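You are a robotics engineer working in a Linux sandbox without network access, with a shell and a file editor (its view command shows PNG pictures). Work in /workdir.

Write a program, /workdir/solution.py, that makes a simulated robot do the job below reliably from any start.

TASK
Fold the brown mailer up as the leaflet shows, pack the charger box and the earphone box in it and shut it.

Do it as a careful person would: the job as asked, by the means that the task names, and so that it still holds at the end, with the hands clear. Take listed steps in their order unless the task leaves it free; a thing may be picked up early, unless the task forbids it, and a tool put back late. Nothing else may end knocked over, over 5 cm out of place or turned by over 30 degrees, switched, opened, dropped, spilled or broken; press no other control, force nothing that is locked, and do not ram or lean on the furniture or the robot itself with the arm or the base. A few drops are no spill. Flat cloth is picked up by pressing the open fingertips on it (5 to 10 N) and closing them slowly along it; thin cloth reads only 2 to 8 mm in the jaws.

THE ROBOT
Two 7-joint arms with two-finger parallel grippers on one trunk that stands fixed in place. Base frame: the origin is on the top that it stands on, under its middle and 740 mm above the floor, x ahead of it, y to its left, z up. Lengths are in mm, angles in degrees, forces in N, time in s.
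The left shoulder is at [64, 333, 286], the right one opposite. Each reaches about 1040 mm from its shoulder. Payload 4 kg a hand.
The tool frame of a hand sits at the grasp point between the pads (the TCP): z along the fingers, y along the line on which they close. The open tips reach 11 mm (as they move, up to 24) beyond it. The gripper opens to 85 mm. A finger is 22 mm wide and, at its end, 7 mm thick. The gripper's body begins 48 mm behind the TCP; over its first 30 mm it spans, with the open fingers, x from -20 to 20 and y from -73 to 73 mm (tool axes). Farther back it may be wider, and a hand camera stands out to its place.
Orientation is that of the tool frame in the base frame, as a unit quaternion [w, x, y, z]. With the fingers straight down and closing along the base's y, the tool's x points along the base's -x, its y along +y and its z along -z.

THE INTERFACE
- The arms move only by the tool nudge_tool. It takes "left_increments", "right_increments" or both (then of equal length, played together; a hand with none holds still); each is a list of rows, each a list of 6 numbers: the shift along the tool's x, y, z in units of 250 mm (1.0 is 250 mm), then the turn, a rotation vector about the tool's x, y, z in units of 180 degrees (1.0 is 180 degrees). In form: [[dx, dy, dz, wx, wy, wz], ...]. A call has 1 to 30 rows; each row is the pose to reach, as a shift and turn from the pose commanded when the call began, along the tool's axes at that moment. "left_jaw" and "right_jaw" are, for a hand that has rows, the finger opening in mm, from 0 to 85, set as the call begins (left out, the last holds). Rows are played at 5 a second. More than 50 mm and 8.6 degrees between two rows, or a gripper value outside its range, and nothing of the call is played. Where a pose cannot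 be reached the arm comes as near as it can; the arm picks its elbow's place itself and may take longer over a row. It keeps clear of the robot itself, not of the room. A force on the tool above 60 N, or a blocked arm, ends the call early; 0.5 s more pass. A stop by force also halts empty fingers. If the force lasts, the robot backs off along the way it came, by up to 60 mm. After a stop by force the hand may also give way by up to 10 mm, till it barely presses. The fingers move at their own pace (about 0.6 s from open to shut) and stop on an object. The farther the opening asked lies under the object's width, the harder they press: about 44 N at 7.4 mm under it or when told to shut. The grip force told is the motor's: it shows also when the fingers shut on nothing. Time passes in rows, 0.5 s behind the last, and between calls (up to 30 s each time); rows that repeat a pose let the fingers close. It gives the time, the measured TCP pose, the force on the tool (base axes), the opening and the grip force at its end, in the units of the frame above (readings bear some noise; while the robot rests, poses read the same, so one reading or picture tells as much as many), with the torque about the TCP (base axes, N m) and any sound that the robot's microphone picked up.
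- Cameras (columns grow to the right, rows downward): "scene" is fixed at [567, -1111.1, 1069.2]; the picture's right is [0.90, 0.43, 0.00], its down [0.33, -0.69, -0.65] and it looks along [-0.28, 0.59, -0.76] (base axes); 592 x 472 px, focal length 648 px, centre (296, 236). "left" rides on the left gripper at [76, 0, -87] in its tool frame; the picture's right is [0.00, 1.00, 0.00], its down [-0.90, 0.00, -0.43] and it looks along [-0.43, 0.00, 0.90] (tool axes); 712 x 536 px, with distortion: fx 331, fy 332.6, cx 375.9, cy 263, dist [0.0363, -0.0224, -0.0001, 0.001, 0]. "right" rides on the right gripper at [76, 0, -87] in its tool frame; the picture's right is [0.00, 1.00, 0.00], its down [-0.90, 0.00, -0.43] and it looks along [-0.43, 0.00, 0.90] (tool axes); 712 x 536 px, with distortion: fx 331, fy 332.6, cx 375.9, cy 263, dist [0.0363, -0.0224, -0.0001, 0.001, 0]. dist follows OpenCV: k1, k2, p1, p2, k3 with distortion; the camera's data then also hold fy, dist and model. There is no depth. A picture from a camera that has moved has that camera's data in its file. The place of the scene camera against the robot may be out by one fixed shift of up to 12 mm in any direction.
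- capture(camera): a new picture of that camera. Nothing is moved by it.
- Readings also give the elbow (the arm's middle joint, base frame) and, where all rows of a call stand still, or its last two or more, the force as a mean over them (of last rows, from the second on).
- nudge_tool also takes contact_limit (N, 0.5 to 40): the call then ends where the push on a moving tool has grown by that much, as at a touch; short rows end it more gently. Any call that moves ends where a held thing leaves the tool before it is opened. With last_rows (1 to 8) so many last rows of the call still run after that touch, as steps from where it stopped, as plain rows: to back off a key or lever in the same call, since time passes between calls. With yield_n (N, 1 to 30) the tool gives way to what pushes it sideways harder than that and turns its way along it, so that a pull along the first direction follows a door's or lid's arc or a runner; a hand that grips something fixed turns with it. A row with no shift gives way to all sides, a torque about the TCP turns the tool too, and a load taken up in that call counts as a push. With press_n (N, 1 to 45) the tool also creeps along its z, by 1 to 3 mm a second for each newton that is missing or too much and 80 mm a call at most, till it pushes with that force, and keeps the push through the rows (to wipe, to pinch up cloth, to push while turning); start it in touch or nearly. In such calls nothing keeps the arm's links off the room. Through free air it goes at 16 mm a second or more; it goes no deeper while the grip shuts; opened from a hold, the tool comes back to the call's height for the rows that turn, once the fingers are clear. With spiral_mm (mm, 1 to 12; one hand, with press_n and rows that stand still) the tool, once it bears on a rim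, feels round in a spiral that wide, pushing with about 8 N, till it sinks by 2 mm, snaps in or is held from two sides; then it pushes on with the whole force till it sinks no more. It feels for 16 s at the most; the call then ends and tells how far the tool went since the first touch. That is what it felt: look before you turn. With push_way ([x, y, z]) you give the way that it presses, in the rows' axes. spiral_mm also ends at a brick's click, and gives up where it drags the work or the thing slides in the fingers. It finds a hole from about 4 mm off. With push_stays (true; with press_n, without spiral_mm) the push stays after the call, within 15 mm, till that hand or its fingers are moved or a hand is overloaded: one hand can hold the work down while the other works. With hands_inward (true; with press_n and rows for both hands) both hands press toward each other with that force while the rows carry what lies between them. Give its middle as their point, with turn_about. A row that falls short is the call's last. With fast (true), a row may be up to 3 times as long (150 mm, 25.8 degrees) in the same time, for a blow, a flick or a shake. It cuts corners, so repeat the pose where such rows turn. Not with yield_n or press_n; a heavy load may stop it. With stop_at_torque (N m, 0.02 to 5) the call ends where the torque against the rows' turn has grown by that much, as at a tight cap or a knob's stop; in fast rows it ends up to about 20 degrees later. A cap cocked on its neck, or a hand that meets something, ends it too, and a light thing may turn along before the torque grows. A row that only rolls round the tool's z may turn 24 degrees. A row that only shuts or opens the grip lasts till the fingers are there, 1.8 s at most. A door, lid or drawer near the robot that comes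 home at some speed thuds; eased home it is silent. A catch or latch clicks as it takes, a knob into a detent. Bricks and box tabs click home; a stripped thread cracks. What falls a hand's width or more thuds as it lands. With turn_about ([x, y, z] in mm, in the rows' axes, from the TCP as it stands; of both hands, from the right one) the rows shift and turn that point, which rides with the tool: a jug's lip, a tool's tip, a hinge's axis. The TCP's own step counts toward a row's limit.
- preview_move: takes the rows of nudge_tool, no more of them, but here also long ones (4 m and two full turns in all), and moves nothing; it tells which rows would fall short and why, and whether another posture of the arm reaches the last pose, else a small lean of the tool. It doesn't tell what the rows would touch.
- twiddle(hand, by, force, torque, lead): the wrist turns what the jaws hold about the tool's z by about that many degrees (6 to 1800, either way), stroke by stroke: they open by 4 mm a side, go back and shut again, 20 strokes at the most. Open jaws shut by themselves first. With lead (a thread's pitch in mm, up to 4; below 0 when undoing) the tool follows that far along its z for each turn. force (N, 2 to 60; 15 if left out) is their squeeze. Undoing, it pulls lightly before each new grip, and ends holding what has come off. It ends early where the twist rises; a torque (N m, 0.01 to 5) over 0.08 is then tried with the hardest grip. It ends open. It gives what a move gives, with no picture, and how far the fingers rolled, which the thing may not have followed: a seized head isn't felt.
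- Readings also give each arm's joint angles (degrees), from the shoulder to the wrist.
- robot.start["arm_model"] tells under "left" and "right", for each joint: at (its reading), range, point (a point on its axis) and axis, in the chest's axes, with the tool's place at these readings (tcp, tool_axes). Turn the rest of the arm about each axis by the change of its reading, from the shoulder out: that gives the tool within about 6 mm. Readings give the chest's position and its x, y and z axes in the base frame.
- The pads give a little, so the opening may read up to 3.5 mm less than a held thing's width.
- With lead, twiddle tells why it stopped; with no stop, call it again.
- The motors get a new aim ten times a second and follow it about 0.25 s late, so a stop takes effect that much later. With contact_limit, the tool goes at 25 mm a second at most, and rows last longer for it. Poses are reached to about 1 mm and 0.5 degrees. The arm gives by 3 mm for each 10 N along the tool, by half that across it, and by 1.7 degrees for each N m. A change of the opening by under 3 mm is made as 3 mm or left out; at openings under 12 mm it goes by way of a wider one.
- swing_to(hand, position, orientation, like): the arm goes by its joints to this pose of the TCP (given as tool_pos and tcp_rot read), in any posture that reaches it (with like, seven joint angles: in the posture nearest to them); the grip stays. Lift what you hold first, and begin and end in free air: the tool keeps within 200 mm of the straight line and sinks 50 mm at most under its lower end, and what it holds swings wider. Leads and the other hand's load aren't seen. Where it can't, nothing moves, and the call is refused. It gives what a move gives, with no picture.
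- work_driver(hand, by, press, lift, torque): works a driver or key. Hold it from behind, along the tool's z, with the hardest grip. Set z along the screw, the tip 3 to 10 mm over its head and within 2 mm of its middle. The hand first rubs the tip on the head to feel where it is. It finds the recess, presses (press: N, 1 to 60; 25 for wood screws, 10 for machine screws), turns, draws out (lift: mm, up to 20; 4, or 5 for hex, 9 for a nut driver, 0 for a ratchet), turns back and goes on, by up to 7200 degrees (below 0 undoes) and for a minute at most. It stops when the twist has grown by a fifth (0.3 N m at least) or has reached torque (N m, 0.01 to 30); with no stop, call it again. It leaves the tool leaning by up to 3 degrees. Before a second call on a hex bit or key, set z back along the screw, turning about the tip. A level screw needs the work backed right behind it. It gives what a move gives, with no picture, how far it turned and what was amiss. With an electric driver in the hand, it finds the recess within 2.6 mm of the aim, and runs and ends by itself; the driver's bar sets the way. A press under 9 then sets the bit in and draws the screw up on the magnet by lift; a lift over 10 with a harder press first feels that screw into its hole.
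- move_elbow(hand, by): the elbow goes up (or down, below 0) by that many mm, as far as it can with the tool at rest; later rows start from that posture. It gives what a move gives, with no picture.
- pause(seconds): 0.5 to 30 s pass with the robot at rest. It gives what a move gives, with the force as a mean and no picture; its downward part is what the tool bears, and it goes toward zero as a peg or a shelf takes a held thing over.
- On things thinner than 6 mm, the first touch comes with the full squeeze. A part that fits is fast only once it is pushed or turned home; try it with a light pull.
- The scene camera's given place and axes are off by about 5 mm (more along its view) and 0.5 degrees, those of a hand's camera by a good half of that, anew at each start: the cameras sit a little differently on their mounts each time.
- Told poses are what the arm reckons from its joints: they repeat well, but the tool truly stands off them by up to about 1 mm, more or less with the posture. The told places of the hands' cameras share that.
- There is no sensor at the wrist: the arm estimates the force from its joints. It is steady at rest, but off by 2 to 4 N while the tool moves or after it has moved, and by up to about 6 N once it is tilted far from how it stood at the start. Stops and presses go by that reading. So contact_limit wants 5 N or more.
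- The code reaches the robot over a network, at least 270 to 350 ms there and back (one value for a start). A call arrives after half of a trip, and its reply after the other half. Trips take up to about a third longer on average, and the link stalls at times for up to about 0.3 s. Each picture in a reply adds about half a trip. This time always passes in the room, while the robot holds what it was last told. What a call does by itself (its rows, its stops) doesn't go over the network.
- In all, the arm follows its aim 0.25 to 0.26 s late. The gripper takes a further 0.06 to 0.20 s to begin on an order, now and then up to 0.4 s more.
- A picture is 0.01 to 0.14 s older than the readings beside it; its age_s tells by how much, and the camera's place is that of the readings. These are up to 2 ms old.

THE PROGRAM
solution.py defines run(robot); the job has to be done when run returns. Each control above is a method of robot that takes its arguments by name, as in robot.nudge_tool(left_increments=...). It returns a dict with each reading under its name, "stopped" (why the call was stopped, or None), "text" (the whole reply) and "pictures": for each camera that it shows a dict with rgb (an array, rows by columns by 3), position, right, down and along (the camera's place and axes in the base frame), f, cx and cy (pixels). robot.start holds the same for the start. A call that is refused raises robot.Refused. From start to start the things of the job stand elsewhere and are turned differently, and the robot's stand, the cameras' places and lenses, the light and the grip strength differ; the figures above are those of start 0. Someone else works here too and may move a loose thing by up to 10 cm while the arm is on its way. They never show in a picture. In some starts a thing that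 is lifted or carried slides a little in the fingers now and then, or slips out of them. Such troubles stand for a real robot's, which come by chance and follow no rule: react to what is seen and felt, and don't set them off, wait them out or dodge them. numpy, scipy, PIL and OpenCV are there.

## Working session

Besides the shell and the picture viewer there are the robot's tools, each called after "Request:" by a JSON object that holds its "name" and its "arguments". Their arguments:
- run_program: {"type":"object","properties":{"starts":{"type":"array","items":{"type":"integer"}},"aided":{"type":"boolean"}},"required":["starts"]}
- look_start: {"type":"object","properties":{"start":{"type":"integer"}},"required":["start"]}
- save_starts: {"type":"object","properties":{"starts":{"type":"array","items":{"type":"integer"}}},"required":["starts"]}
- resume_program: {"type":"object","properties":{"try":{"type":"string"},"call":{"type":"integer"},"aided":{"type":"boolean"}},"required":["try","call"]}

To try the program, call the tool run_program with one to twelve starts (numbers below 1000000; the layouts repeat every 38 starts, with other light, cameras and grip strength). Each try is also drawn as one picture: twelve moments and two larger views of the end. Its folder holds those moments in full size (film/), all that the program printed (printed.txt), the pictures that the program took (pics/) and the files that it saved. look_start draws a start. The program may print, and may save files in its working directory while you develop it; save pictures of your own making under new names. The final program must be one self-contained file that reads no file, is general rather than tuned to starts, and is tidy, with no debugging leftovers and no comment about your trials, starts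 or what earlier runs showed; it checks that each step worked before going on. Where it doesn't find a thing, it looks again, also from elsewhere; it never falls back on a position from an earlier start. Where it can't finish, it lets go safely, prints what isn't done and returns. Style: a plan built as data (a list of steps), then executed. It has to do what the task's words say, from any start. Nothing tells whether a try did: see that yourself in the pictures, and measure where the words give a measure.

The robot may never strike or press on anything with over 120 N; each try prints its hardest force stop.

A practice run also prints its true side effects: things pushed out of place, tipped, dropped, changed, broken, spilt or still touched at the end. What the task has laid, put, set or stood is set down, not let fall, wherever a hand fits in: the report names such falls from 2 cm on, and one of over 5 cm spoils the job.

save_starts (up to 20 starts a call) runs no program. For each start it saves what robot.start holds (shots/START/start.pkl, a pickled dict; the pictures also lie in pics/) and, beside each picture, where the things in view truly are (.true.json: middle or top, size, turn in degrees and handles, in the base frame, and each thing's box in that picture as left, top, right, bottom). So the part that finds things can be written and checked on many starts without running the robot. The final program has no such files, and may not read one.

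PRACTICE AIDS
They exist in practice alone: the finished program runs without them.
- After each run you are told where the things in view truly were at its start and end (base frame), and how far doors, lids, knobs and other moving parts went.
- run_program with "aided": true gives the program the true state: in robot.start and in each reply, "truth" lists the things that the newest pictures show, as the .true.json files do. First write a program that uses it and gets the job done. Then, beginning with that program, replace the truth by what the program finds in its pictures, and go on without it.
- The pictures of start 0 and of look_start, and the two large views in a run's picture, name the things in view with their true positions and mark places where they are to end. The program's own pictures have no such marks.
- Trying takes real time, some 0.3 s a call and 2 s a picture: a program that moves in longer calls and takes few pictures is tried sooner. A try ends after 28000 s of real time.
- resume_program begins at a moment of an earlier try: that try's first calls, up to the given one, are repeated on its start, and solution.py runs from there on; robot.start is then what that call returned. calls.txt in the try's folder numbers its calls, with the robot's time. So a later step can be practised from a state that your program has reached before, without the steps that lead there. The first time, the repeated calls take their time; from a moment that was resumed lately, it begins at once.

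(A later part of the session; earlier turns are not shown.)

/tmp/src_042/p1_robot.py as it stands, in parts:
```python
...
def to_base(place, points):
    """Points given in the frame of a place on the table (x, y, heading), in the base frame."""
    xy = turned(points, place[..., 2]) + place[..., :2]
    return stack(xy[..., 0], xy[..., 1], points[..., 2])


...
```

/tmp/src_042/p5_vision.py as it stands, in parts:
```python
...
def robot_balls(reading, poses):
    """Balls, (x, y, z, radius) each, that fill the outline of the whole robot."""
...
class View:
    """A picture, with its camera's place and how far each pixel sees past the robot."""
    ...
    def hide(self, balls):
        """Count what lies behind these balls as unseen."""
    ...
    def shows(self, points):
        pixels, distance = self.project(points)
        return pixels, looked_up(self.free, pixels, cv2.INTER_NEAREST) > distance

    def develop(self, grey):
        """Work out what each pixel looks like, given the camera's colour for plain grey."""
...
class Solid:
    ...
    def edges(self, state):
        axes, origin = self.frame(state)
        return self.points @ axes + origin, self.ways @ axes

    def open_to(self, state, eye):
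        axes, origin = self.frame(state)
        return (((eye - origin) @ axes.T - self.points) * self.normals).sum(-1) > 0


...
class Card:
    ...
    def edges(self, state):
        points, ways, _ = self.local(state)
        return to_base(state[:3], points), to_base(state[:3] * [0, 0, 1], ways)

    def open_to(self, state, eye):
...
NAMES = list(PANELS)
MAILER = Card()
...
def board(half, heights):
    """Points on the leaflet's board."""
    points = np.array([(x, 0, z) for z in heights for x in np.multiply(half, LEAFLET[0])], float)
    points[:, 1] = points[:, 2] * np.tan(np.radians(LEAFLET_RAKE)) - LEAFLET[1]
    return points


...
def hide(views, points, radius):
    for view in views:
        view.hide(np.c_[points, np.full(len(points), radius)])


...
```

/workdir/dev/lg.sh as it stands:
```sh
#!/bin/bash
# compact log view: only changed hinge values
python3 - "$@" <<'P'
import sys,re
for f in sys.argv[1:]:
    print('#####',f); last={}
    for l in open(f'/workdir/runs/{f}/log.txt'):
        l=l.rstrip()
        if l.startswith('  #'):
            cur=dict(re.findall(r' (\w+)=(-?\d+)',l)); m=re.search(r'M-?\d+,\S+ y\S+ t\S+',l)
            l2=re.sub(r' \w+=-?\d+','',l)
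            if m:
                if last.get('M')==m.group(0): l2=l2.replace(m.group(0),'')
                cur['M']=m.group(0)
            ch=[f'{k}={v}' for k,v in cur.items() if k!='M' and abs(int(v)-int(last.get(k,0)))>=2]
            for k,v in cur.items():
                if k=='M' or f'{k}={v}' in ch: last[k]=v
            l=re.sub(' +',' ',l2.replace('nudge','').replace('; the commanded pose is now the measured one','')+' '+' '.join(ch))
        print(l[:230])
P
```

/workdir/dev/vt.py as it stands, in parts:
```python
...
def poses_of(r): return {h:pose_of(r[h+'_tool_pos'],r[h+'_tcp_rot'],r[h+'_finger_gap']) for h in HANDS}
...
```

```bash
cd /workdir; cat src/p4_planner.py
```

```text
# ---------------------------------------------------------------- where and how to work

AMPLE = 30.0                # room beyond this counts for little
ENOUGH = 8.0                # with this much room a step is done where the mailer lies
MOVE_COST, GRIP_COST = 700.0, 400.0
GRID_AXES = np.arange(80, 681, 40.0), np.arange(-720, 721, 40.0), np.arange(-180, 180, 15.0)
GRID = np.stack(np.meshgrid(*GRID_AXES, indexing="ij"), -1).reshape(-1, 3)
GRID_SHAPE = tuple(len(axis) for axis in GRID_AXES)
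FLOOR_CORNERS = PANELS["floor"].outline * [0.8, 0.8, 1]


def in_chunks(function, items, size):
    parts = [function(items[k:k + size]) for k in range(0, max(len(items), 1), size)]
    return np.concatenate(parts)


def lying_room(scene, places, points):
    """The room that card with these edge points has at each place."""
    raised = points[points[:, 2] > 8]

    def room(some):
        gaps = [scene.room_gap(to_base(some[:, None], points)).min(-1) - 12,
                scene.inset(to_base(some[:, None], FLOOR_CORNERS)).min(-1)]
        upright = to_base(some[:, None], raised)
        return np.min(gaps + [rod_gap(upright, a, b).min(-1, initial=999) - r - 8
                              for a, b, r in STAND[:5]], 0)
    return in_chunks(room, places, 2000)


def swept_card(step):
    """Edge points of the card on its way through a step."""
    states = [{name: angle + share * (step.after[name] - angle)
               for name, angle in step.before.items()} for share in (0, 0.2, 0.6, 1)]
    return thinned(np.concatenate([card_points(folds) for folds in states]), 24)


def best_ways(scene, step, places, held=None):
    """For each place: room, working hand, way and hold.  A hold already taken is favoured."""
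    def best(some):
        found = np.zeros((len(some), 4))
        found[:, 0] = -99
        for index, hand in enumerate(HANDS):
            work, work_room, twist = scene.reach(hand, placed(some[:, None, None], step.samples))
            work_room = np.where(np.ptp(twist, axis=-1) < 180, work_room.min(-1), -99)
            rows = np.flatnonzero(work_room.max(-1) > -10)
            holds = placed(some[rows, None], step.holds)
            hold, hold_room, _ = scene.reach(OTHER[hand], holds)
            hold_room = np.minimum(hold_room, scene.inset(holds[..., :3]) - 12)
            rooms = np.broadcast_arrays(work_room[rows, :, None], hold_room[:, None], step.fits)
            room = np.minimum(np.min(rooms, 0), AMPLE)
            bonus = 0.02 * np.minimum(rooms, 70).sum(0) - step.awkward
            if held is not None and held[0] == OTHER[hand]:
                bonus = bonus + 12 * ((norm(step.holds - held[1]) < 1) & (room > ENOUGH))
            room, bonus = (part.reshape(len(rows), step.fits.size) for part in (room, bonus))
            top = np.argsort(-room - bonus, -1)[:, :12 if len(places) > 1 else 200]
            ways, takes = np.unravel_index(top, step.fits.shape)
            line = np.arange(len(rows))[:, None]
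            apart = mutual_gap(work[rows[:, None], ways], hold[line, takes, None]).min(-1)
            merit = np.minimum(room[line, top], step.gain * (apart - ARMS_APART)) + bonus[line, top]
            pick = line[:, 0], merit.argmax(-1)
            better = merit[pick] > found[rows, 0]
            found[rows[better]] = stack(merit[pick], index, ways[pick], takes[pick])[better]
        return found

    found = np.zeros((len(places), 4))
    swept = swept_card(step)
    found[:, 0] = np.minimum(lying_room(scene, places, swept[swept[:, 2] > 8]), 99)
    if step.slides:
        slid = to_base(places[:, None], FLOOR_CORNERS - [0, step.slides, 0])
        found[:, 0] = np.minimum(found[:, 0], scene.inset(slid).min(-1))
    rows = np.flatnonzero(found[:, 0] > -10)
    lying = found[rows, 0]
    found[rows] = in_chunks(best, places[rows], 60)
    found[rows, 0] = np.minimum(found[rows, 0], 2 * lying + 6)
    return found


def cost_of(room):
    return np.where(room > 0, 0.6 * np.maximum(AMPLE - room, 0) ** 2, np.inf)


def within_reach(scene):
    spans = np.array([norm(GRID[:, :2] - SHOULDER[hand][:2]) for hand in HANDS])
    return (spans.max(0) < 900) & (spans.min(0) > 150) & (scene.inset(GRID * [1, 1, 0]) > 45)


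def outlook(scene, steps):
    """For each step and each place of the grid, what it costs to do it there and go on."""
    rows = np.flatnonzero(within_reach(scene))
    costs, onward = {}, np.zeros(len(GRID))
    for step in reversed(steps):
        cost = np.full(len(GRID), np.inf)
        cost[rows] = cost_of(step.rooms(scene, GRID[rows]))
        costs[step.name] = cost + onward
        onward = np.minimum(costs[step.name], min(costs[step.name].min() + MOVE_COST, 1e5))
    return costs


def handles(folds):
    """The grips by which the mailer can be drawn over the table: (hand, pose) each."""
    names = ["front wall"] if folds["front wall"] > 40 else ["flap"] if folds["flap"] > 40 else []
    return [(hand, grip) for name in names for hand in HANDS
            for grip in grips_on(name, (0,), (-24, 0, 24))]


def drag_room(scene, hand, grip, places, points):
    _, room, twist = scene.reach(hand, placed(places, grip))
    return np.minimum(room, lying_room(scene, places, points) + 5), twist


def between(start, end, step=20.0, turn=6.0):
    count = int(max(norm(end[:2] - start[:2]) / step, abs(end[2] - start[2]) / turn)) + 1
    return np.linspace(start, end, count + 1)


def plan_drag(scene, costs):
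    """The legs, (hand, grip, places) each, that take the mailer to the best place in reach."""
    grips, points = handles(scene.folds), card_points(scene.folds)
    rows = np.flatnonzero(scene.inset(GRID * [1, 1, 0]) > 45)
    lying = lying_room(scene, GRID[rows], points)
    rows, lying = rows[lying > 0], lying[lying > 0]
    count, places = len(rows), GRID[rows]
    index = np.full(len(GRID), -1)
    index[rows] = np.arange(count)
    index = np.pad(index.reshape(GRID_SHAPE), ((1, 1), (1, 1), (0, 0)), constant_values=-1)
    pairs = np.concatenate([stack(index, np.roll(index, shift, (0, 1, 2))).reshape(-1, 2)
                            for shift in itertools.product((-1, 0, 1), repeat=3) if any(shift)])
    a, b = pairs[pairs.min(1) >= 0].astype(int).T
    length = lambda p, q: np.hypot(norm(p[..., :2] - q[..., :2]), 1.5 * wrap(p[..., 2] - q[..., 2]))
    source, first = count * (len(grips) + 1), length(places, scene.mailer)
    edges = []
    for layer, (hand, grip) in enumerate(grips, 1):
        _, room, twist = scene.reach(hand, placed(places, grip))
        worry = 0.4 * (1 + (np.maximum(AMPLE - np.minimum(room, lying), 0) / 12) ** 2)
        good = (room[a] > 3) & (room[b] > 3) & (np.abs(twist[a] - twist[b]) < 60)
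        nodes, free = layer * count + np.arange(count), np.flatnonzero(room > 3)
        edges += [stack(nodes[a], nodes[b], length(places[a], places[b]) * worry[b])[good],
                  stack(nodes, np.arange(count), 1.0)[free],
                  stack(np.arange(count), nodes, GRIP_COST + 150 * worry)[free]]
        _, here, twist_here = scene.reach(hand, placed(scene.mailer[None], grip))
        if here[0] > 0:
            near = free[(first[free] < 75) & (np.abs(twist[free] - twist_here) < 60)]
            edges.append(stack(source, nodes[near], first[near] + cost_of(here[0]) + 1))
    edges = np.concatenate(edges) if edges else np.zeros((0, 3))
    graph = coo_matrix((edges[:, 2], edges[:, :2].astype(int).T), (source + 1, source + 1))
    distance, previous = dijkstra(graph.tocsr(), indices=source, return_predecessors=True)
    total = distance[:count] + costs[rows]
    if not np.isfinite(total).any():
        raise Halt("there is no place within reach at which to go on")
    chain = [int(total.argmin())]
    while previous[chain[0]] != source:
        chain.insert(0, previous[chain[0]])
    legs, start = [], scene.mailer
    for layer, nodes in itertools.groupby(chain, lambda node: node // count):
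        if layer:
            way = np.array([start] + [places[node % count] for node in nodes])
            way[:, 2] = np.unwrap(way[:, 2], period=360)
            legs.append((*grips[layer - 1], straightened(scene, *grips[layer - 1], way, points)))
            start = way[-1]
    return legs


def straightened(scene, hand, grip, way, points):
    """The way with its corners cut wherever that leaves as much room."""
    rooms = drag_room(scene, hand, grip, way, points)[0]
    kept = [0]
    while kept[-1] < len(way) - 1:
        for end in range(len(way) - 1, kept[-1], -1):
            room, twist = drag_room(scene, hand, grip, between(way[kept[-1]], way[end]), points)
            if (room.min() > min(rooms[kept[-1]:end + 1].min() - 2, 20)
                    and np.abs(np.diff(twist)).max() < 60):
                break
        kept.append(end)
    return np.concatenate([between(way[i], way[j])[1:] for i, j in zip(kept, kept[1:])])


SHOVES = stack(*np.meshgrid(*2 * [np.arange(-150, 151, 30.0)]), 0).reshape(-1, 3)
SHOVERS = with_jaw(shifted(holds_at([(0, 70)], [(0, 0), (0, 90)] + [(14, way) for way in range(0, 360, 45)]),
                           z=4), 0)


def plan_shove(scene, step):
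    """What it costs to get room for a step by sliding the flat blank, and the stroke for it."""
    shares = np.linspace(0, 2, 9)[:, None, None]
    lying = lying_room(scene, (scene.mailer + shares * SHOVES).reshape(-1, 3), card_points(scene.folds))
    clear = np.cumprod(lying.reshape(len(shares), -1) >= min(lying[0], 0) - 1, 0)
    length = norm(SHOVES)
    costs = cost_of(step.rooms(scene, scene.mailer + SHOVES)) + length + 200 * (length > 0)
    best = np.where(clear[4], costs, np.inf).argmin()
    if not clear[4, best] or np.isinf(costs[best]):
        return np.inf, np.zeros(3)
    return costs[best], SHOVES[best] * (2 if clear[8, best] and length[best] < 90 else 1)


def rest_poses(hand):
    """Poses high up, all round the arm's base."""
    way = np.arange(-120, 121, 20.0)
    return np.concatenate([
        pose(SHOULDER[hand][0] + out * cos(way), SHOULDER[hand][1] + out * sin(way), z, way + yaw)
        for out, z in ((300, 400), (380, 300), (270, 230)) for yaw in (-80, 0, 80)])


def air_room(scene, hand, poses, other, load=None):
    """The room at poses in free air, and the last joint; other holds the other arm's balls."""
    balls, room, twist = scene.reach(hand, poses)
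    gaps = [room, poses[:, Z] - 4, mutual_gap(balls, other) - ARMS_APART]
    low, radii = balls[:, :IN_HAND], RADII[:IN_HAND]
    if load is not None:
        held = poses[:, None, :3] + load @ hand_axes(poses)
        gaps += [(gap - LOAD_RADIUS - 8).min(-1) for gap in (
            held[..., 2], scene.room_gap(held), *(rod_gap(held, a, b) - r for a, b, r in STAND))]
        low, radii = np.concatenate([low, held], 1), np.r_[radii, [LOAD_RADIUS] * len(load)]
    if scene.mailer is not None:
        gaps.append((card_gap(to_local(scene.mailer, low), scene.folds) - radii).min(-1) - 8)
    gaps += [(scene.box_gap(low, name) - radii).min(-1) - 5 for name in scene.boxes]
    return np.min(gaps, 0), twist


POSE_SCALE = np.array([1, 1, 1, 1.5, 4, 4, 0])


def plan_route(scene, hand, start, goal, other, load=None):
    """A dense path through free air, or None.  It is sought among poses strewn about."""
    ends = with_jaw(np.array([start, unwound(hand, goal)]), max(start[JAW], goal[JAW]))
    end_rooms = air_room(scene, hand, ends, other, load)[0]
    chance = np.random.default_rng(0)

    def spare(poses, margin):
        room, twist = air_room(scene, hand, poses, other, load)
        near = norm((poses[:, None] - ends) * POSE_SCALE) * margin / 200 + end_rooms - 3
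        return room - np.minimum(near.min(-1), margin), twist

    def passes(a, b, margin):
        room, twist = spare(np.r_[[a], dense([a, b], 18, 8)], margin)
        return room.min() >= 0 and np.abs(np.diff(twist)).max() < 90

    def search(margin, count):
        share = np.clip(chance.uniform(-0.6, 1.6, (count, 1)), 0, 1)
        sizes = chance.choice([0.25, 0.5, 1, 2], (count, 3))[:, [0, 0, 0, 1, 2, 2, 2]]
        scatter = sizes * [80, 80, 60, 30, 10, 10, 0]
        nodes = ends[0] + share * (ends[1] - ends[0]) + scatter * (
            chance.normal(size=(count, 7)) + np.eye(7)[Z])
        nodes = np.r_[nodes, with_jaw(rest_poses(hand), ends[0, JAW])]
        nodes = nodes[(spare(nodes, margin)[0] > 2) & (norm(nodes[:, LEAN_X:JAW]) < 45)]
        nodes = np.r_[ends, nodes]
        costs = norm((nodes[:, None] - nodes) * POSE_SCALE) ** 1.6
        tried = {}
        for _ in range(500):
            previous = dijkstra(costs, indices=1, return_predecessors=True)[1]
            chain = [0]
            while previous[chain[-1]] >= 0:
                chain.append(previous[chain[-1]])
            if chain[-1] != 1:
                return None
            for edge in zip(chain, chain[1:]):
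                if edge not in tried:
                    tried[edge] = passes(*nodes[list(edge)], margin)
                    costs[edge[::-1]] *= tried[edge]
            if all(tried[edge] for edge in zip(chain, chain[1:])):
                return nodes[chain]

    for margin, count in ((30, 250), (14, 500), (4, 1200)):
        keys = ends if passes(*ends, margin) else search(margin, count)
        if keys is not None:
            kept = [0]
            while kept[-1] < len(keys) - 1:
                kept.append(next(k for k in range(len(keys) - 1, 0, -1) if k == kept[-1] + 1
                                 or passes(keys[kept[-1]], keys[k], margin)))
            return with_jaw(dense(keys[kept]), goal[JAW])
    return None


def grip_room(scene, hand, name, grips, places=None):
    """The room that a hand has to take a box by these grips, where it lies or at those places."""
    places = scene.boxes[name] if places is None else places[:, None]
    poses = placed(places, grips)
    balls, room, _ = scene.reach(hand, poses)
    room = np.minimum(room, scene.reach(hand, shifted(poses, z=70))[1])
    low = balls[..., :IN_HAND, :]
    gaps = [room] + [(scene.box_gap(low, other) - RADII[:IN_HAND]).min(-1) + 4
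                     for other in scene.boxes if other != name]
    raised = [panel for panel, outline in outlines(scene.folds).items() if outline[:, 2].max() > 8]
    if raised:
        gaps.append(hand_gap(to_local(scene.mailer, low), scene.folds, raised))
    return np.min(gaps, 0)


def packing_room(scene, hand, name):
    """The room that a hand has for each packing grip, from either end of a box."""
    return grip_room(scene, hand, name, Pack.grips, scene.boxes[name] + [[0, 0, 0], [0, 0, 180]])


def footprint(step, place):
    """Points on the table that the card or the fingers may pass over in a step."""
    tips = step.samples.reshape(-1, 7)[:, :3]
    ring = 35 * stack(cos(np.arange(0, 360, 60)), sin(np.arange(0, 360, 60)), 0)
    points = np.r_[swept_card(step), (tips[tips[:, Z] < 45][:, None] + ring).reshape(-1, 3)]
    return to_base(place, thinned(points[points[:, 2] < 45] * [1, 1, 0], 24))


def trail(folds, places):
    """Points on the table that the card passes over as it is drawn along."""
    points = card_points(folds)
    swept = to_base(places[:, None], points[points[:, 2] < 45] * [1, 1, 0])
    return thinned(swept.reshape(-1, 3), 16)


def ground_needed(scene, steps, costs):
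    """Points on the table that the card is likely to pass over in these steps."""
    scene, ground = replace(scene), []
    for step in steps:
        scene.folds = step.before
        if handles(scene.folds) and step.rooms(replace(scene, boxes={}), scene.mailer[None])[0] < ENOUGH:
            places = np.concatenate([leg[2] for leg in plan_drag(scene, costs[step.name])])
            ground.append(trail(scene.folds, places))
            scene.mailer = places[-1]
        ground.append(footprint(step, scene.mailer))
    return thinned(np.concatenate(ground), 24)


def plan_parking(scene, name, ground, packer=None):
    """Choices of (hand, grip, place) that take a box off that ground, the best first.

    If the hand that is to pack it is given, the place is for that hand, before the mailer.
    """
    spots = GRID[(GRID[:, 2] % 30 == 0) & (scene.inset(GRID * [1, 1, 0]) > 70)]
    others = [place[None, :2] for other, place in scene.boxes.items() if other != name]
    apart = in_chunks(lambda some: norm(some[:, None, :2] - ground[:, :2]).min(-1), spots, 500) - 56
    for other in others:
        apart = np.minimum(apart, 2 * (norm(spots[:, :2] - other) - 125))
    spots, apart = spots[apart > 10], apart[apart > 10]
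    far = 0.05 * norm(spots[:, :2] - scene.boxes[name][:2])
    if packer:
        far = norm(to_local(scene.mailer, spots)[:, :2] - [0, -150])
    awkward = norm(BOX_GRIPS[:, [X, LEAN_X, LEAN_Y]] * [0.3, 0.1, 1.0])
    found = []
    for hand in HANDS:
        ease = np.minimum(grip_room(scene, hand, name, BOX_GRIPS), AMPLE) - awkward
        later = np.max([grip_room(scene, packer or hand, name, Pack.grips[:1], spots + [0, 0, turn])
                        for turn in (0, 180)], (0, 2))
        for index in [k for k in np.argsort(-ease)[:6] if ease[k] + awkward[k] > -4]:
            level = BOX_GRIPS[index] * LEVEL
            room = np.minimum(grip_room(scene, hand, name, level[None], spots)[:, 0], later)
            merit = (3 * ease[index] + 3 * np.minimum(room, AMPLE) + np.minimum(apart, 130) - far
                     - 9999 * (room < ENOUGH))
            found += [(merit[k], hand, BOX_GRIPS[index], spots[k]) for k in np.argsort(-merit)[:2]]
    return [choice[1:] for choice in sorted(found, key=lambda choice: -choice[0]) if choice[0] > -5000]


LENS, LENS_TILT = np.array([76.0, 0.0, 111.0]), 25.5        # a hand's camera, along the hand's axes
STANCES = np.array([pose(0, 0, 0, yaw, lean, toward) for yaw in range(0, 360, 30)
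                    for lean in (0, 15, 30) for toward in range(0, 360 if lean else 1, 45)])


def plan_views(scene, hand, start, other, targets, unlike=()):
    """Poses from which a hand's camera sees these groups of points, the best first."""
    poses = np.tile(with_jaw(STANCES, start[JAW]), (3, 1))
    distance = np.repeat([220, 290, 390], len(STANCES))[:, None]
    poses[:, :3] = targets[0].mean(0) + (
        (distance * [sin(10), 0, cos(10)] - LENS)[:, None] @ hand_axes(poses))[:, 0]
    poses = np.r_[[start], poses]
    room, twist = air_room(scene, hand, poses, other)
    room[0] = AMPLE
    poses[:, YAW] = way_from_base(hand, poses) - twist + wrap(
        poses[:, YAW] - way_from_base(hand, poses) + twist)
    poses, room = poses[room > 12], room[room > 12]
    axes = hand_axes(poses)
    eyes = (poses[:, :3] + LENS @ axes)[:, None]
    merit = 0.004 * np.minimum(room, AMPLE) - 0.0006 * norm((poses - start) * POSE_SCALE)
    merit[0] += 0.08
    for earlier in unlike:
        merit -= np.maximum(1 - np.abs(wrap(poses[:, YAW] - earlier[YAW])) / 100, 0)
    blocks = np.r_[np.c_[other, RADII], [(*(a + share * (b - a)), r) for a, b, r in STAND
                                         for share in np.linspace(0, 1, 5)]]
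    for points in targets:
        rays = points - eyes
        length = norm(rays)
        rays /= length[..., None]
        x, side, up = np.moveaxis(rays @ axes.swapaxes(1, 2), -1, 0)
        ahead, high = turned(stack(-up, x), LENS_TILT).transpose(2, 0, 1)
        seen = (np.abs(high - 0.35 * ahead) < 0.39 * ahead) & (np.abs(side) < 0.95 * ahead)
        centres = blocks[:, :3] - eyes
        along = np.clip(rays @ centres.swapaxes(1, 2), 0, length[..., None])
        seen &= (norm(centres)[:, None] ** 2 - along ** 2 > blocks[:, 3] ** 2).all(-1)
        if scene.mailer is not None:
            seen &= ~behind_card(to_local(scene.mailer, points - 5 * rays),
                                 to_local(scene.mailer, eyes), scene.folds)
        merit += (seen * np.sqrt(250 / np.maximum(length, 200))).mean(-1)
    return poses[np.argsort(-merit)]
```

```bash
cd /workdir; dev/lg.sh 043_start83 | grep -v "^ #\|work\|short\|at call\|view \|   box " | cut -c1-150; for k in /tmp/dry/*.txt; do echo "$k: $(grep -c . $k) lines; $(grep 'HALT\|Stopped\|Error\|!! room\|folded, packed' $k | cut -c1-110 | sort | uniq -c | head -5 | tr '\n' '|')"; done
```

```text
##### 043_start83
calibrated [ 230.5 -406.1  305.6] [0.1 0.1 0. ] 0.58 {'scene': array([-11.3,   0.2,   5.3,   0.2,  -0.2,   0.1]), 'left': array([-1.2, -2.9, -2.8,  0.
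   found earphone box [ 603.2 -584.   171.2] err [ 0.2 -0.   0.2] z,tilt [9. 0.] in mailer [363.2 197.1]
   found charger box [  97.2 -102.6   64. ] err [ 1.2 -0.6 -0. ] z,tilt [10.  0.] in mailer [-324.7   70.3]
== flap
 room 21.9 left hold [ 30. 145.   3. 330.  26. -15.  44.] way [  0.  305.9   1.4 270.  -20.    0.    0. ]
   see [29, 30, 31] 0.7s 0.65 err [ 0.   1.  -0.4]
   edge beyond 2.7 [-2.6 -1.   1.2]
   see [40, 41] 1.5s 0.55 err [-0.2  0.9 -0.1] T 24/55
   see [40, 41, 44] 1.3s 0.58 err [-0.1  1.  -0.1]
== front wall
   drag right [  0.  228.9  26.    0.   24.    0.   34. ] [ 320. -400.  300.]
   see [52, 53] 0.6s 0.62 err [ 0.2 -0.1 -0. ]
 room 26.6 right hold [  0.  25.   3. 120. -15.  26.  44.] way [  32.  -140.     1.4   90.    20.     0.     0. ]
   see [63, 64, 65] 2.5s 0.55 err [-0.4 -0.7 -0.1]
HALT the mailer has been moved
   see [69, 70] 0.6s 0.59 err [-0.4 -1.2 -0.3] Lfe -5/0
 room 27.7 right hold [  0.  25.   3. 120. -15.  26.  44.] way [  32.  -140.     1.4   90.    20.     0.     0. ]
   see [77, 78, 79] 0.1s 0.61 err [-0.3 -0.5 -0.2]
   edge beyond 9.2 [ 7.7  5.  -0. ]
   see [91, 92] 1.0s 0.59 err [-0.1  0.7  0.1]
== lid
 room 23.6 right hold [-168.     0.     0.9  360.   -14.     0.    62. ] way [-50. 228.  26.   0.  12.  -0.   0.]
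   see [101, 102, 103] 0.7s 0.55 err [-0.1  0.6  0.1] F 79/86
   see [112, 113] 2.4s 0.42 err [ 1.3 -1.  -0.2] F 76/86
== back wall
 room 28.6 right hold [-188.     0.     0.9  135.    -9.9    9.9   62. ] way [-72.   81.5  48.6   0.   12.   34.    0. ]
   see [123, 124, 125] 8.9s 0.43 err [-2.2 -0.7 -0.8] F 79/86 T 37/43
   see [133, 134] 2.4s 0.46 err [0.1 0.5 0.3]
== right back ear
 room 14.3 right hold [-52.  -56.5  26.    0.  -36.   -0.   34. ] way [138. 105.  16.   0.  38.   0.   0.]
   see [138, 139] 2.4s 0.47 err [0.  0.1 0.2] Rfe 1/-10
 room 12.4 right hold [-25.  -56.5  26.    0.  -36.   -0.   34. ] way [138.  108.4  16.   25.   38.    0.    0. ]
   see [146, 147, 148] 5.6s 0.43 err [-0.2  1.4 -0.2]
   see [154, 155] 2.2s 0.53 err [ 0.3  0.1 -0.2]
== right front ear
 room 25.6 right hold [-25.  -56.5  26.    0.  -36.   -0.   34. ] way [ 138. -109.   27.  315.   18.    0.    0.]
   see [158, 159, 160] 0.8s 0.52 err [-0.5 -0.5 -0.2] Rbe 77/88
   see [166, 167] 1.4s 0.55 err [-2.1 -0.2 -0. ] F 70/90 Rfe -1/88
== right side
 room 10.4 right hold [-52.  -56.5  26.    0.  -36.   -0.   34. ] way [120.  47. 128. -90.  28.   0.   0.]
   see [174, 175, 176] 2.2s 0.47 err [-0.2 -0.1  0.2]
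   see [203, 204] 2.3s 0.51 err [-0.5  1.6  0.1] Rt 100/93
== left back ear
   drag right [  0.  -56.5  26.    0.   24.    0.   34. ] [ 320. -280.   90.]
   see [213, 214] 2.4s 0.48 err [-0.  -0.8  0.5] Rt 57/93
 room 30.0 right hold [ 52.  -56.5  26.    0.   12.    0.   34. ] way [-138.   108.4   16.   155.   -38.     0.     0. ]
   see [224, 225, 226] 2.4s 0.48 err [-0.4 -0.2 -0.3] F 80/90 Rt 63/93
   see [232, 233] 10.7s 0.53 err [ 0.1  0.3 -0.5] F 80/90 Lfe -3/-10 Rt 66/93
== left front ear
 room 42.9 right hold [ 52.  -56.5  26.    0.   12.    0.   34. ] way [-138. -109.   27.  225.  -18.    0.    0.]
   see [235, 236, 237] 3.3s 0.50 err [-0.3 -0.1 -0.3] Ri 73/86 Rt 60/93
   see [243, 244] 5.3s 0.42 err [-1.1  0.2  0. ]
== left side
 room 29.8 right hold [ 52.  -56.5  26.    0.   24.    0.   34. ] way [-120.   47.  128.  -90.  -28.    0.    0.]
   see [252, 253, 254] 4.7s 0.46 err [-0.3  1.1  0. ] Rt 65/93
   see [283, 284] 2.8s 0.49 err [-0.5  2.   0.1] Lfe 101/89 Rt 65/92
== left wing
 room 29.1 right hold [ 52.  -56.5  26.    0.   24.    0.   34. ] way [-135.9  105.   116.   180.   -38.     0.     0. ]
   see [286, 287, 288] 3.0s 0.45 err [0.6 2.3 0.2] Ri 114/86 Rt 57/92
   see [294, 295] 2.6s 0.47 err [-0.1  1.7  0.1]
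== right wing
 room 16.2 left hold [  0.  -56.5  26.  180.  -24.   -0.   34. ] way [135.9 105.  116.    0.   30.    0.    0. ]
   see [302, 303, 304] 4.6s 0.45 err [-0.9  3.1  0.2] Ri 57/86
   SUBST place
   see [310, 311] 2.3s 0.49 err [-0.9 -1.1  0.2] Rt 56/92
== charger box
   drag right [  0.  -56.5  26.  180.   24.    0.   34. ] [ 320. -240.  120.]
   see [321, 322] 1.3s 0.47 err [ 0.   2.2 -0.4] Lfe 112/89
 room [  -2.8   -7.3   -2.2   -5.   -19.3   10.3   -2.8   -3.5   -2.2 -144.2 -158.8 -124.3]
   found charger box [  95.9 -104.5   64.2] err [-0.1 -2.5  0.2] z,tilt [10.  0.] in mailer [229.3 125.1]
   in hand [ 1.8 -0.6  1.8  0.  -0.1 -0.2  0. ] [1.  0.5 0.7 0.6 0.5 0.8 0. ] 0.92
   held err [1.1 0.  0.4] tilt 0.0
   see [334, 335] 6.9s 0.40 err [-0.6  2.8 -0.5] Ri 58/86
   see [345, 346] 8.9s 0.38 err [-2.4 -0.1 -0.5] Lfe 114/89
   found charger box [ 304.6 -191.6   32.3] err [14.6  7.4  0.3] z,tilt [13.  0.] in mailer [47.8  4.7]
   SUBST box
== earphone box
 room [-255.7 -245.2 -269.  -434.2 -446.1 -419.8   16.8   13.4   28.   -14.9  -30.5    5.2]
   found earphone box [ 603.  -584.1  171.3] err [ 0.  -0.1  0.3] z,tilt [9. 0.] in mailer [-442.1  -73.8]
   in hand [ 3.  -0.4  1.7 -0.3 -0.2  0.   0. ] [1.4 0.5 1.  0.8 0.6 0.9 0. ] 0.86
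   held err [1.4 0.3 0.5] tilt 0.0
   see [357, 358] 1.6s 0.46 err [-0.2  3.  -0.5]
   see [365, 366] 6.6s 0.42 err [-1.4  1.4 -0.1] Ri 33/86
   found earphone box [ 324.9 -260.1   29.2] err [-0.1  0.9 -0.8] z,tilt [12.  0.] in mailer [-23.4   5.4]
== shut
 room 24.8 left hold [-50.   69.6  42.   90.  -32.9  19.    0. ] way [-41.5  57.4 196.6 180.   14.    8.   60. ]
   see [371, 372, 373] 2.3s 0.54 err [ 0.   1.1 -0.4] Rt 57/92
   see [381, 382] 2.4s 0.47 err [-9.2 -5.6  0.5] F 77/89 Ro 80/89 Rw 97/90 Lid 80/91
   SUBST place
END {'mailer': array([ 339., -228.,  126.]), 'folds': {'floor': 0.0, 'front wall': 89.4, 'back wall': 91.0, 'lid': 91.4, 'flap': 88.1, 'left front ear
/tmp/dry/11.txt: 76 lines;       1 The mailer is folded, packed and shut.|
/tmp/dry/12.txt: 77 lines;       1 The mailer is folded, packed and shut.|
/tmp/dry/17.txt: 80 lines;       1  682  154 HALT the earphone box couldn't be taken where it lay|      1 The mailer is folded, packed and shut.|
/tmp/dry/18.txt: 77 lines;       1  327  103    !! room left -14.858468805433303 [ 251.2 -441.6   33.7  -75.   -11.    41.1    0. ]|      1 The mailer is folded, packed and shut.|
/tmp/dry/2.txt: 78 lines;       1 The mailer is folded, packed and shut.|
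/tmp/dry/21.txt: 76 lines;       1 The mailer is folded, packed and shut.|
/tmp/dry/24.txt: 74 lines;       1 The mailer is folded, packed and shut.|
/tmp/dry/29.txt: 76 lines;       1 The mailer is folded, packed and shut.|
/tmp/dry/3.txt: 82 lines;       1  713  294 HALT the earphone box couldn't be taken where it lay|      1 The mailer is folded, packed and shut.|
/tmp/dry/32.txt: 77 lines;       1 The mailer is folded, packed and shut.|
/tmp/dry/34.txt: 81 lines;       1  738  127 HALT the earphone box couldn't be taken where it lay|      1 The mailer is folded, packed and shut.|
/tmp/dry/35.txt: 91 lines;       1  307  111    !! room left -14.858468805433303 [ 251.2 -441.6   33.7  -75.   -11.    41.1    0. ]|      1  695  156 HALT there is no clear way for the left hand|      1  696  178 HALT there is no clear way for the left hand|      1  697  198 HALT there is no clear way for the left hand|      1  698  219 HALT there is no clear way for the left hand|
/tmp/dry/37.txt: 0 lines; 
/tmp/dry/5.txt: 79 lines;       1 The mailer is folded, packed and shut.|
/tmp/dry/6.txt: 77 lines;       1 The mailer is folded, packed and shut.|
```

```bash
cd /workdir; ls runs/043_start83 | head -40; ls runs/043_start83/pics | head -8; cat >> dev/vt.py <<'E'

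from PIL import Image
class Run:
    def __init__(s,name):
        s.dir=f'/workdir/runs/{name}'; s.rec=pickle.load(open(s.dir+'/rec.pkl','rb')); s.calls=s.rec['calls']
    def picture(s,id):
        f=f'{s.dir}/pics/{id[0]:03d}_{id[1]}'; p=json.load(open(f+'.json')); p['rgb']=np.array(Image.open(f+'.png').convert('RGB')); return p
    def views(s,c,ids=None):
        vs=[]
        for id in ids or c['views']:
            r=s.rec['caps'][id]['reading']; v=View(id[1],s.picture(id),robot_balls(r,poses_of(r)),c['flaws']); v.develop(s.rec['greys'][id[1]]); v.id=id; vs.append(v)
        L=c['scene']['leaflet']
        hide(vs,to_base(L,board(np.linspace(-1,1,22),range(0,266,17))),16)
        return vs
def tstate(c): return np.r_[c['truth']['mailer'],[c['truth']['folds'][n] for n in NAMES]]
E
python3 - <<'E'
exec(open('/workdir/dev/vt.py').read())
R=Run('043_start83')
for i,c in enumerate(R.calls): print(i,c['kind'],c['step'],c['views'])
print(open(R.dir+'/pics/029_scene.json').read()[:600])
E
```

```text
calls.txt
costs.pkl
film
film.png
log.txt
pics
printed.txt
rec.pkl
solution.py
state_113.pkl
state_134.pkl
state_155.pkl
state_167.pkl
state_204.pkl
state_22.pkl
state_233.pkl
state_244.pkl
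state_284.pkl
state_295.pkl
state_311.pkl
state_346.pkl
state_366.pkl
state_44.pkl
state_92.pkl
000_left.json
000_left.png
000_right.json
000_right.png
000_scene.json
000_scene.png
004_scene.json
004_scene.png
0 box  [(0, 'scene'), (0, 'right'), (0, 'left'), (3, 'scene'), (4, 'left'), (5, 'right'), (7, 'scene'), (8, 'left'), (9, 'right'), (12, 'left'), (14, 'left'), (18, 'right'), (22, 'right')]
1 box  [(0, 'scene'), (0, 'right'), (0, 'left'), (3, 'scene'), (4, 'left'), (5, 'right'), (7, 'scene'), (8, 'left'), (9, 'right'), (12, 'left'), (14, 'left'), (18, 'right'), (22, 'right')]
2 see flap [(29, 'scene'), (30, 'left'), (31, 'right')]
3 see flap [(40, 'scene'), (41, 'left')]
4 see flap [(40, 'scene'), (41, 'left'), (44, 'left')]
5 see front wall [(52, 'scene'), (53, 'right')]
6 see front wall [(63, 'scene'), (64, 'left'), (65, 'right')]
7 see front wall [(69, 'scene'), (70, 'left')]
8 see front wall [(77, 'scene'), (78, 'left'), (79, 'right')]
9 see front wall [(91, 'scene'), (92, 'right')]
10 see lid [(101, 'scene'), (102, 'left'), (103, 'right')]
11 see lid [(112, 'scene'), (113, 'right')]
12 see back wall [(123, 'scene'), (124, 'left'), (125, 'right')]
13 see back wall [(133, 'scene'), (134, 'right')]
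14 see right back ear [(138, 'scene'), (139, 'right')]
15 see right back ear [(146, 'scene'), (147, 'left'), (148, 'right')]
16 see right back ear [(154, 'scene'), (155, 'right')]
17 see right front ear [(158, 'scene'), (159, 'left'), (160, 'right')]
18 see right front ear [(166, 'scene'), (167, 'right')]
19 see right side [(174, 'scene'), (175, 'left'), (176, 'right')]
20 see right side [(203, 'scene'), (204, 'right')]
21 see left back ear [(213, 'scene'), (214, 'right')]
22 see left back ear [(224, 'scene'), (225, 'left'), (226, 'right')]
23 see left back ear [(232, 'scene'), (233, 'right')]
24 see left front ear [(235, 'scene'), (236, 'left'), (237, 'right')]
25 see left front ear [(243, 'scene'), (244, 'right')]
26 see left side [(252, 'scene'), (253, 'left'), (254, 'right')]
27 see left side [(283, 'scene'), (284, 'right')]
28 see left wing [(286, 'scene'), (287, 'left'), (288, 'right')]
29 see left wing [(294, 'scene'), (295, 'right')]
30 see right wing [(302, 'scene'), (303, 'left'), (304, 'right')]
31 see right wing [(310, 'scene'), (311, 'left')]
32 see charger box [(321, 'scene'), (322, 'right')]
33 box charger box [(329, 'left')]
34 held charger box [(334, 'left')]
35 see charger box [(334, 'left'), (335, 'scene')]
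36 see charger box [(345, 'scene'), (346, 'left')]
37 box charger box [(345, 'scene'), (346, 'left')]
38 box earphone box [(349, 'right')]
39 held earphone box [(357, 'right')]
40 see earphone box [(357, 'right'), (358, 'scene')]
41 see earphone box [(365, 'scene'), (366, 'right')]
42 box earphone box [(365, 'scene'), (366, 'right')]
43 see shut [(371, 'scene'), (372, 'left'), (373, 'right')]
44 see shut [(381, 'scene'), (382, 'left')]Traceback (most recent call last):
  File "<stdin>", line 4, in <module>
FileNotFoundError: [Errno 2] No such file or directory: '/workdir/runs/043_start83/pics/029_scene.json'
```

```bash
cd /workdir; ls runs/043_start83/pics | grep png | tr '\n' ' ' | cut -c1-700; echo; sed -n 1,12p runs/043_start83/calls.txt | cut -c1-150; sed -n 28,34p runs/043_start83/calls.txt | cut -c1-150
```

```text
000_left.png 000_right.png 000_scene.png 004_scene.png 005_left.png 006_right.png 008_scene.png 009_left.png 010_right.png 014_left.png 017_left.png 022_right.png 027_right.png 037_scene.png 038_left.png 039_right.png 051_scene.png 052_left.png 056_left.png 066_scene.png 067_right.png 079_scene.png 080_left.png 081_right.png 085_scene.png 086_left.png 094_scene.png 095_left.png 096_right.png 110_scene.png 111_right.png 121_scene.png 122_left.png 123_right.png 133_scene.png 134_right.png 145_scene.png 146_left.png 147_right.png 157_scene.png 158_right.png 162_scene.png 163_right.png 170_scene.png 171_left.png 172_right.png 179_scene.png 180_right.png 183_scene.png 184_left.png 185_right.png 1

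1 4.9 s nudge_tool
2 9.3 s nudge_tool
3 9.7 s capture
4 10.2 s capture
5 10.6 s capture
6 14.4 s nudge_tool
7 14.8 s capture
8 15.2 s capture
9 15.7 s capture
10 25.3 s nudge_tool
11 26.9 s nudge_tool
12 27.2 s capture
28 94.7 s move_elbow
29 95.0 s capture
30 95.5 s capture
31 96.0 s capture
32 98.3 s nudge_tool
33 100.3 s nudge_tool
34 104.5 s nudge_tool
```

```bash
cd /workdir; python3 - <<'E'
s=open('dev/vt.py').read()
s=s.replace("""s.calls=s.rec['calls']
""","""s.calls=s.rec['calls']
        ids=sorted(s.rec['caps']); files=sorted(glob.glob(s.dir+'/pics/*.png'),key=lambda f:(int(f.split('/')[-1].split('_')[0]),f))
        s.files={i:f[:-4] for i,f in zip(ids,files)}; assert all(f.endswith(i[1]) for i,f in s.files.items())
""").replace("f=f'{s.dir}/pics/{id[0]:03d}_{id[1]}'","f=s.files[id]")
s+='''
def crop(v,im,state,size=420):
    P=MAILER.edges(state)[0]; px,ok=v.shows(P); px=px[ok] if ok.sum()>5 else px
    lo=np.maximum(px.min(0)-15,0); hi=np.minimum(px.max(0)+15,im.shape[1::-1]); return lo,hi
def overlay(v,state,w=520,h=400,fit=None,shape=None):
    shape=shape or MAILER
    P=shape.edges(state)[0]; px,ok=v.shows(P); vis=ok&shape.open_to(state,v.position)
    q=px[vis] if vis.sum()>5 else np.array([[0,0],v.rgb.shape[1::-1]])
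    lo=q.min(0)-12; hi=q.max(0)+12; k=min(w/(hi-lo)[0],h/(hi-lo)[1]); o=(lo+hi)/2-np.array([w,h])/2/k
    im=cv2.warpAffine(np.uint8(np.clip(v.rgb*(150/np.percentile(v.rgb,70)),0,255)),np.array([[k,0,-k*o[0]],[0,k,-k*o[1]]]),(w,h),flags=cv2.INTER_CUBIC)
    for i in np.flatnonzero(vis): cv2.circle(im,tuple(np.int32(np.round((px[i]-o)*k*8))),9,(0,255,255),-1,cv2.LINE_AA,3)
    cv2.putText(im,str(getattr(v,'id','')),(4,14),0,0.5,(255,0,0),1)
    return im
def tile(ims,cols):
    ims=list(ims)
    while len(ims)%cols: ims.append(ims[0]*0)
    cv2.imwrite('/tmp/v.png',np.vstack([np.hstack(ims[i:i+cols]) for i in range(0,len(ims),cols)])[:,:,::-1])
'''
open('dev/vt.py','w').write(s)
E
python3 - <<'E'
exec(open('/workdir/dev/vt.py').read())
R=Run('043_start83')
ims=[]
for i in (18,27,41):
    c=R.calls[i]
    ims+=[overlay(v,tstate(c),700,480) for v in R.views(c)]
tile(ims,2)
E
```

```text
(no output)
```

View /tmp/v.png

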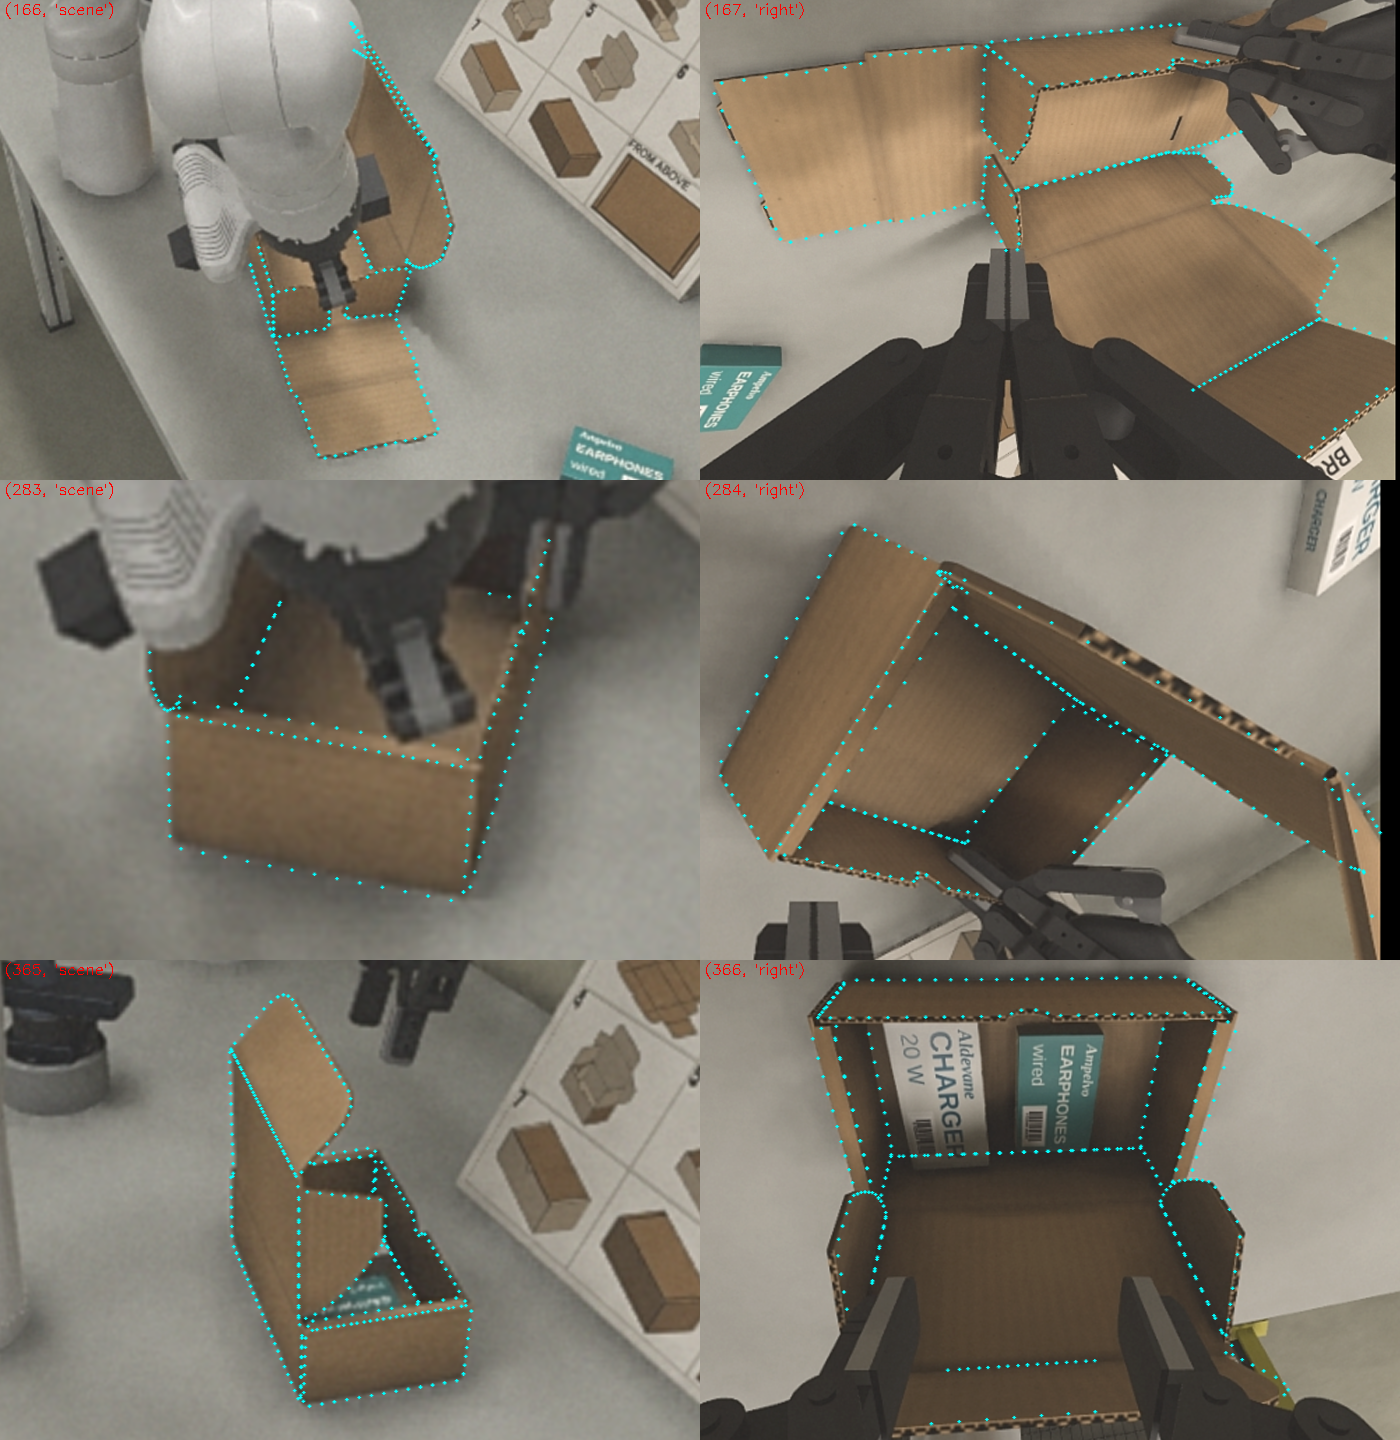

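```bash
cd /workdir; python3 - <<'E'
import json,glob
f=sorted(glob.glob('shots/0/pics/*scene*.true.json')+glob.glob('shots/0/*scene*.true.json'))[0]
d=json.load(open(f))
d=d if isinstance(d,list) else d.get('things',d)
for x in d:
    if 'mailer' in x['name'] and ('left' not in x['name']): print({k:v for k,v in x.items() if k not in('box',)})
E
python3 - <<'E'
exec(open('/workdir/dev/vt.py').read())
R=Run('043_start83')
c=R.calls[41]; v=R.views(c)[1]
a=overlay(v,tstate(c),1400,1100)
tile([a],1)
print(dict(zip(NAMES,tstate(c)[3:])))
E
```

```text
{'name': 'brown mailer', 'centre': [248.0, -243.0, 2.0], 'size': [196.0, 113.0, 3.0], 'yaw': 62.0, 'tilt': 0, 'foot_top_z': [0.0, 3.0]}
{'name': 'brown mailer inside', 'top': [245.0, -241.0, 3.0], 'size': [152.0, 86.0], 'yaw': 62.0}
{'name': 'brown mailer right inner wall', 'centre': [341.0, -66.0, 2.0], 'handles': [[351.0, -46.0, 2.0]], 'moves': 'turns', 'axis': [0.89, -0.46, 0.0], 'pivot': [326.0, -94.0, 2.0], 'now': 0.0, 'shut_open': [90.0, 0.0]}
{'name': 'brown mailer right wall top', 'centre': [325.0, -97.0, 2.0], 'moves': 'turns', 'axis': [0.89, -0.46, 0.0], 'pivot': [323.0, -100.0, 2.0], 'now': 0.0, 'shut_open': [90.0, 0.0]}
{'name': 'brown mailer right outer wall', 'centre': [309.0, -128.0, 2.0], 'moves': 'turns', 'axis': [0.89, -0.46, 0.0], 'pivot': [294.0, -156.0, 2.0], 'now': -0.0, 'shut_open': [90.0, 0.0]}
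{'name': 'brown mailer right front ear', 'centre': [381.0, -177.0, 2.0], 'handles': [[386.0, -158.0, 2.0]], 'moves': 'turns', 'axis': [0.89, -0.46, 0.0], 'pivot': [371.0, -200.0, 2.0], 'now': -0.0, 'shut_open': [90.0, 0.0]}
{'name': 'brown mailer right back ear', 'centre': [227.0, -96.0, 2.0], 'handles': [[240.0, -81.0, 2.0]], 'moves': 'turns', 'axis': [0.89, -0.46, 0.0], 'pivot': [214.0, -117.0, 2.0], 'now': 0.0, 'shut_open': [90.0, 0.0]}
{'name': 'brown mailer right lid wing', 'centre': [145.0, -64.0, 2.0], 'handles': [[145.0, -38.0, 2.0]], 'moves': 'turns', 'axis': [0.89, -0.46, 0.0], 'pivot': [136.0, -85.0, 2.0], 'now': 0.0, 'shut_open': [90.0, 0.0]}
{'name': 'brown mailer front wall', 'centre': [326.0, -283.0, 2.0], 'moves': 'turns', 'axis': [-0.46, -0.89, 0.0], 'pivot': [298.0, -269.0, 2.0], 'now': 0.0, 'shut_open': [90.0, 0.0]}
{'name': 'brown mailer back wall', 'centre': [170.0, -202.0, 2.0], 'moves': 'turns', 'axis': [0.46, 0.89, 0.0], 'pivot': [198.0, -216.0, 2.0], 'now': -0.0, 'shut_open': [90.0, 0.0]}
{'floor': np.float64(0.0), 'front wall': np.float64(90.1), 'back wall': np.float64(89.6), 'lid': np.float64(-0.9), 'flap': np.float64(42.8), 'left front ear': np.float64(89.5), 'left back ear': np.float64(89.5), 'left wing': np.float64(92.6), 'left outer wall': np.float64(89.6), 'left wall top': np.float64(93.7), 'left inner wall': np.float64(85.6), 'right front ear': np.float64(89.5), 'right back ear': np.float64(89.5), 'right wing': np.float64(91.0), 'right outer wall': np.float64(89.6), 'right wall top': np.float64(92.5), 'right inner wall': np.float64(86.9)}
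```

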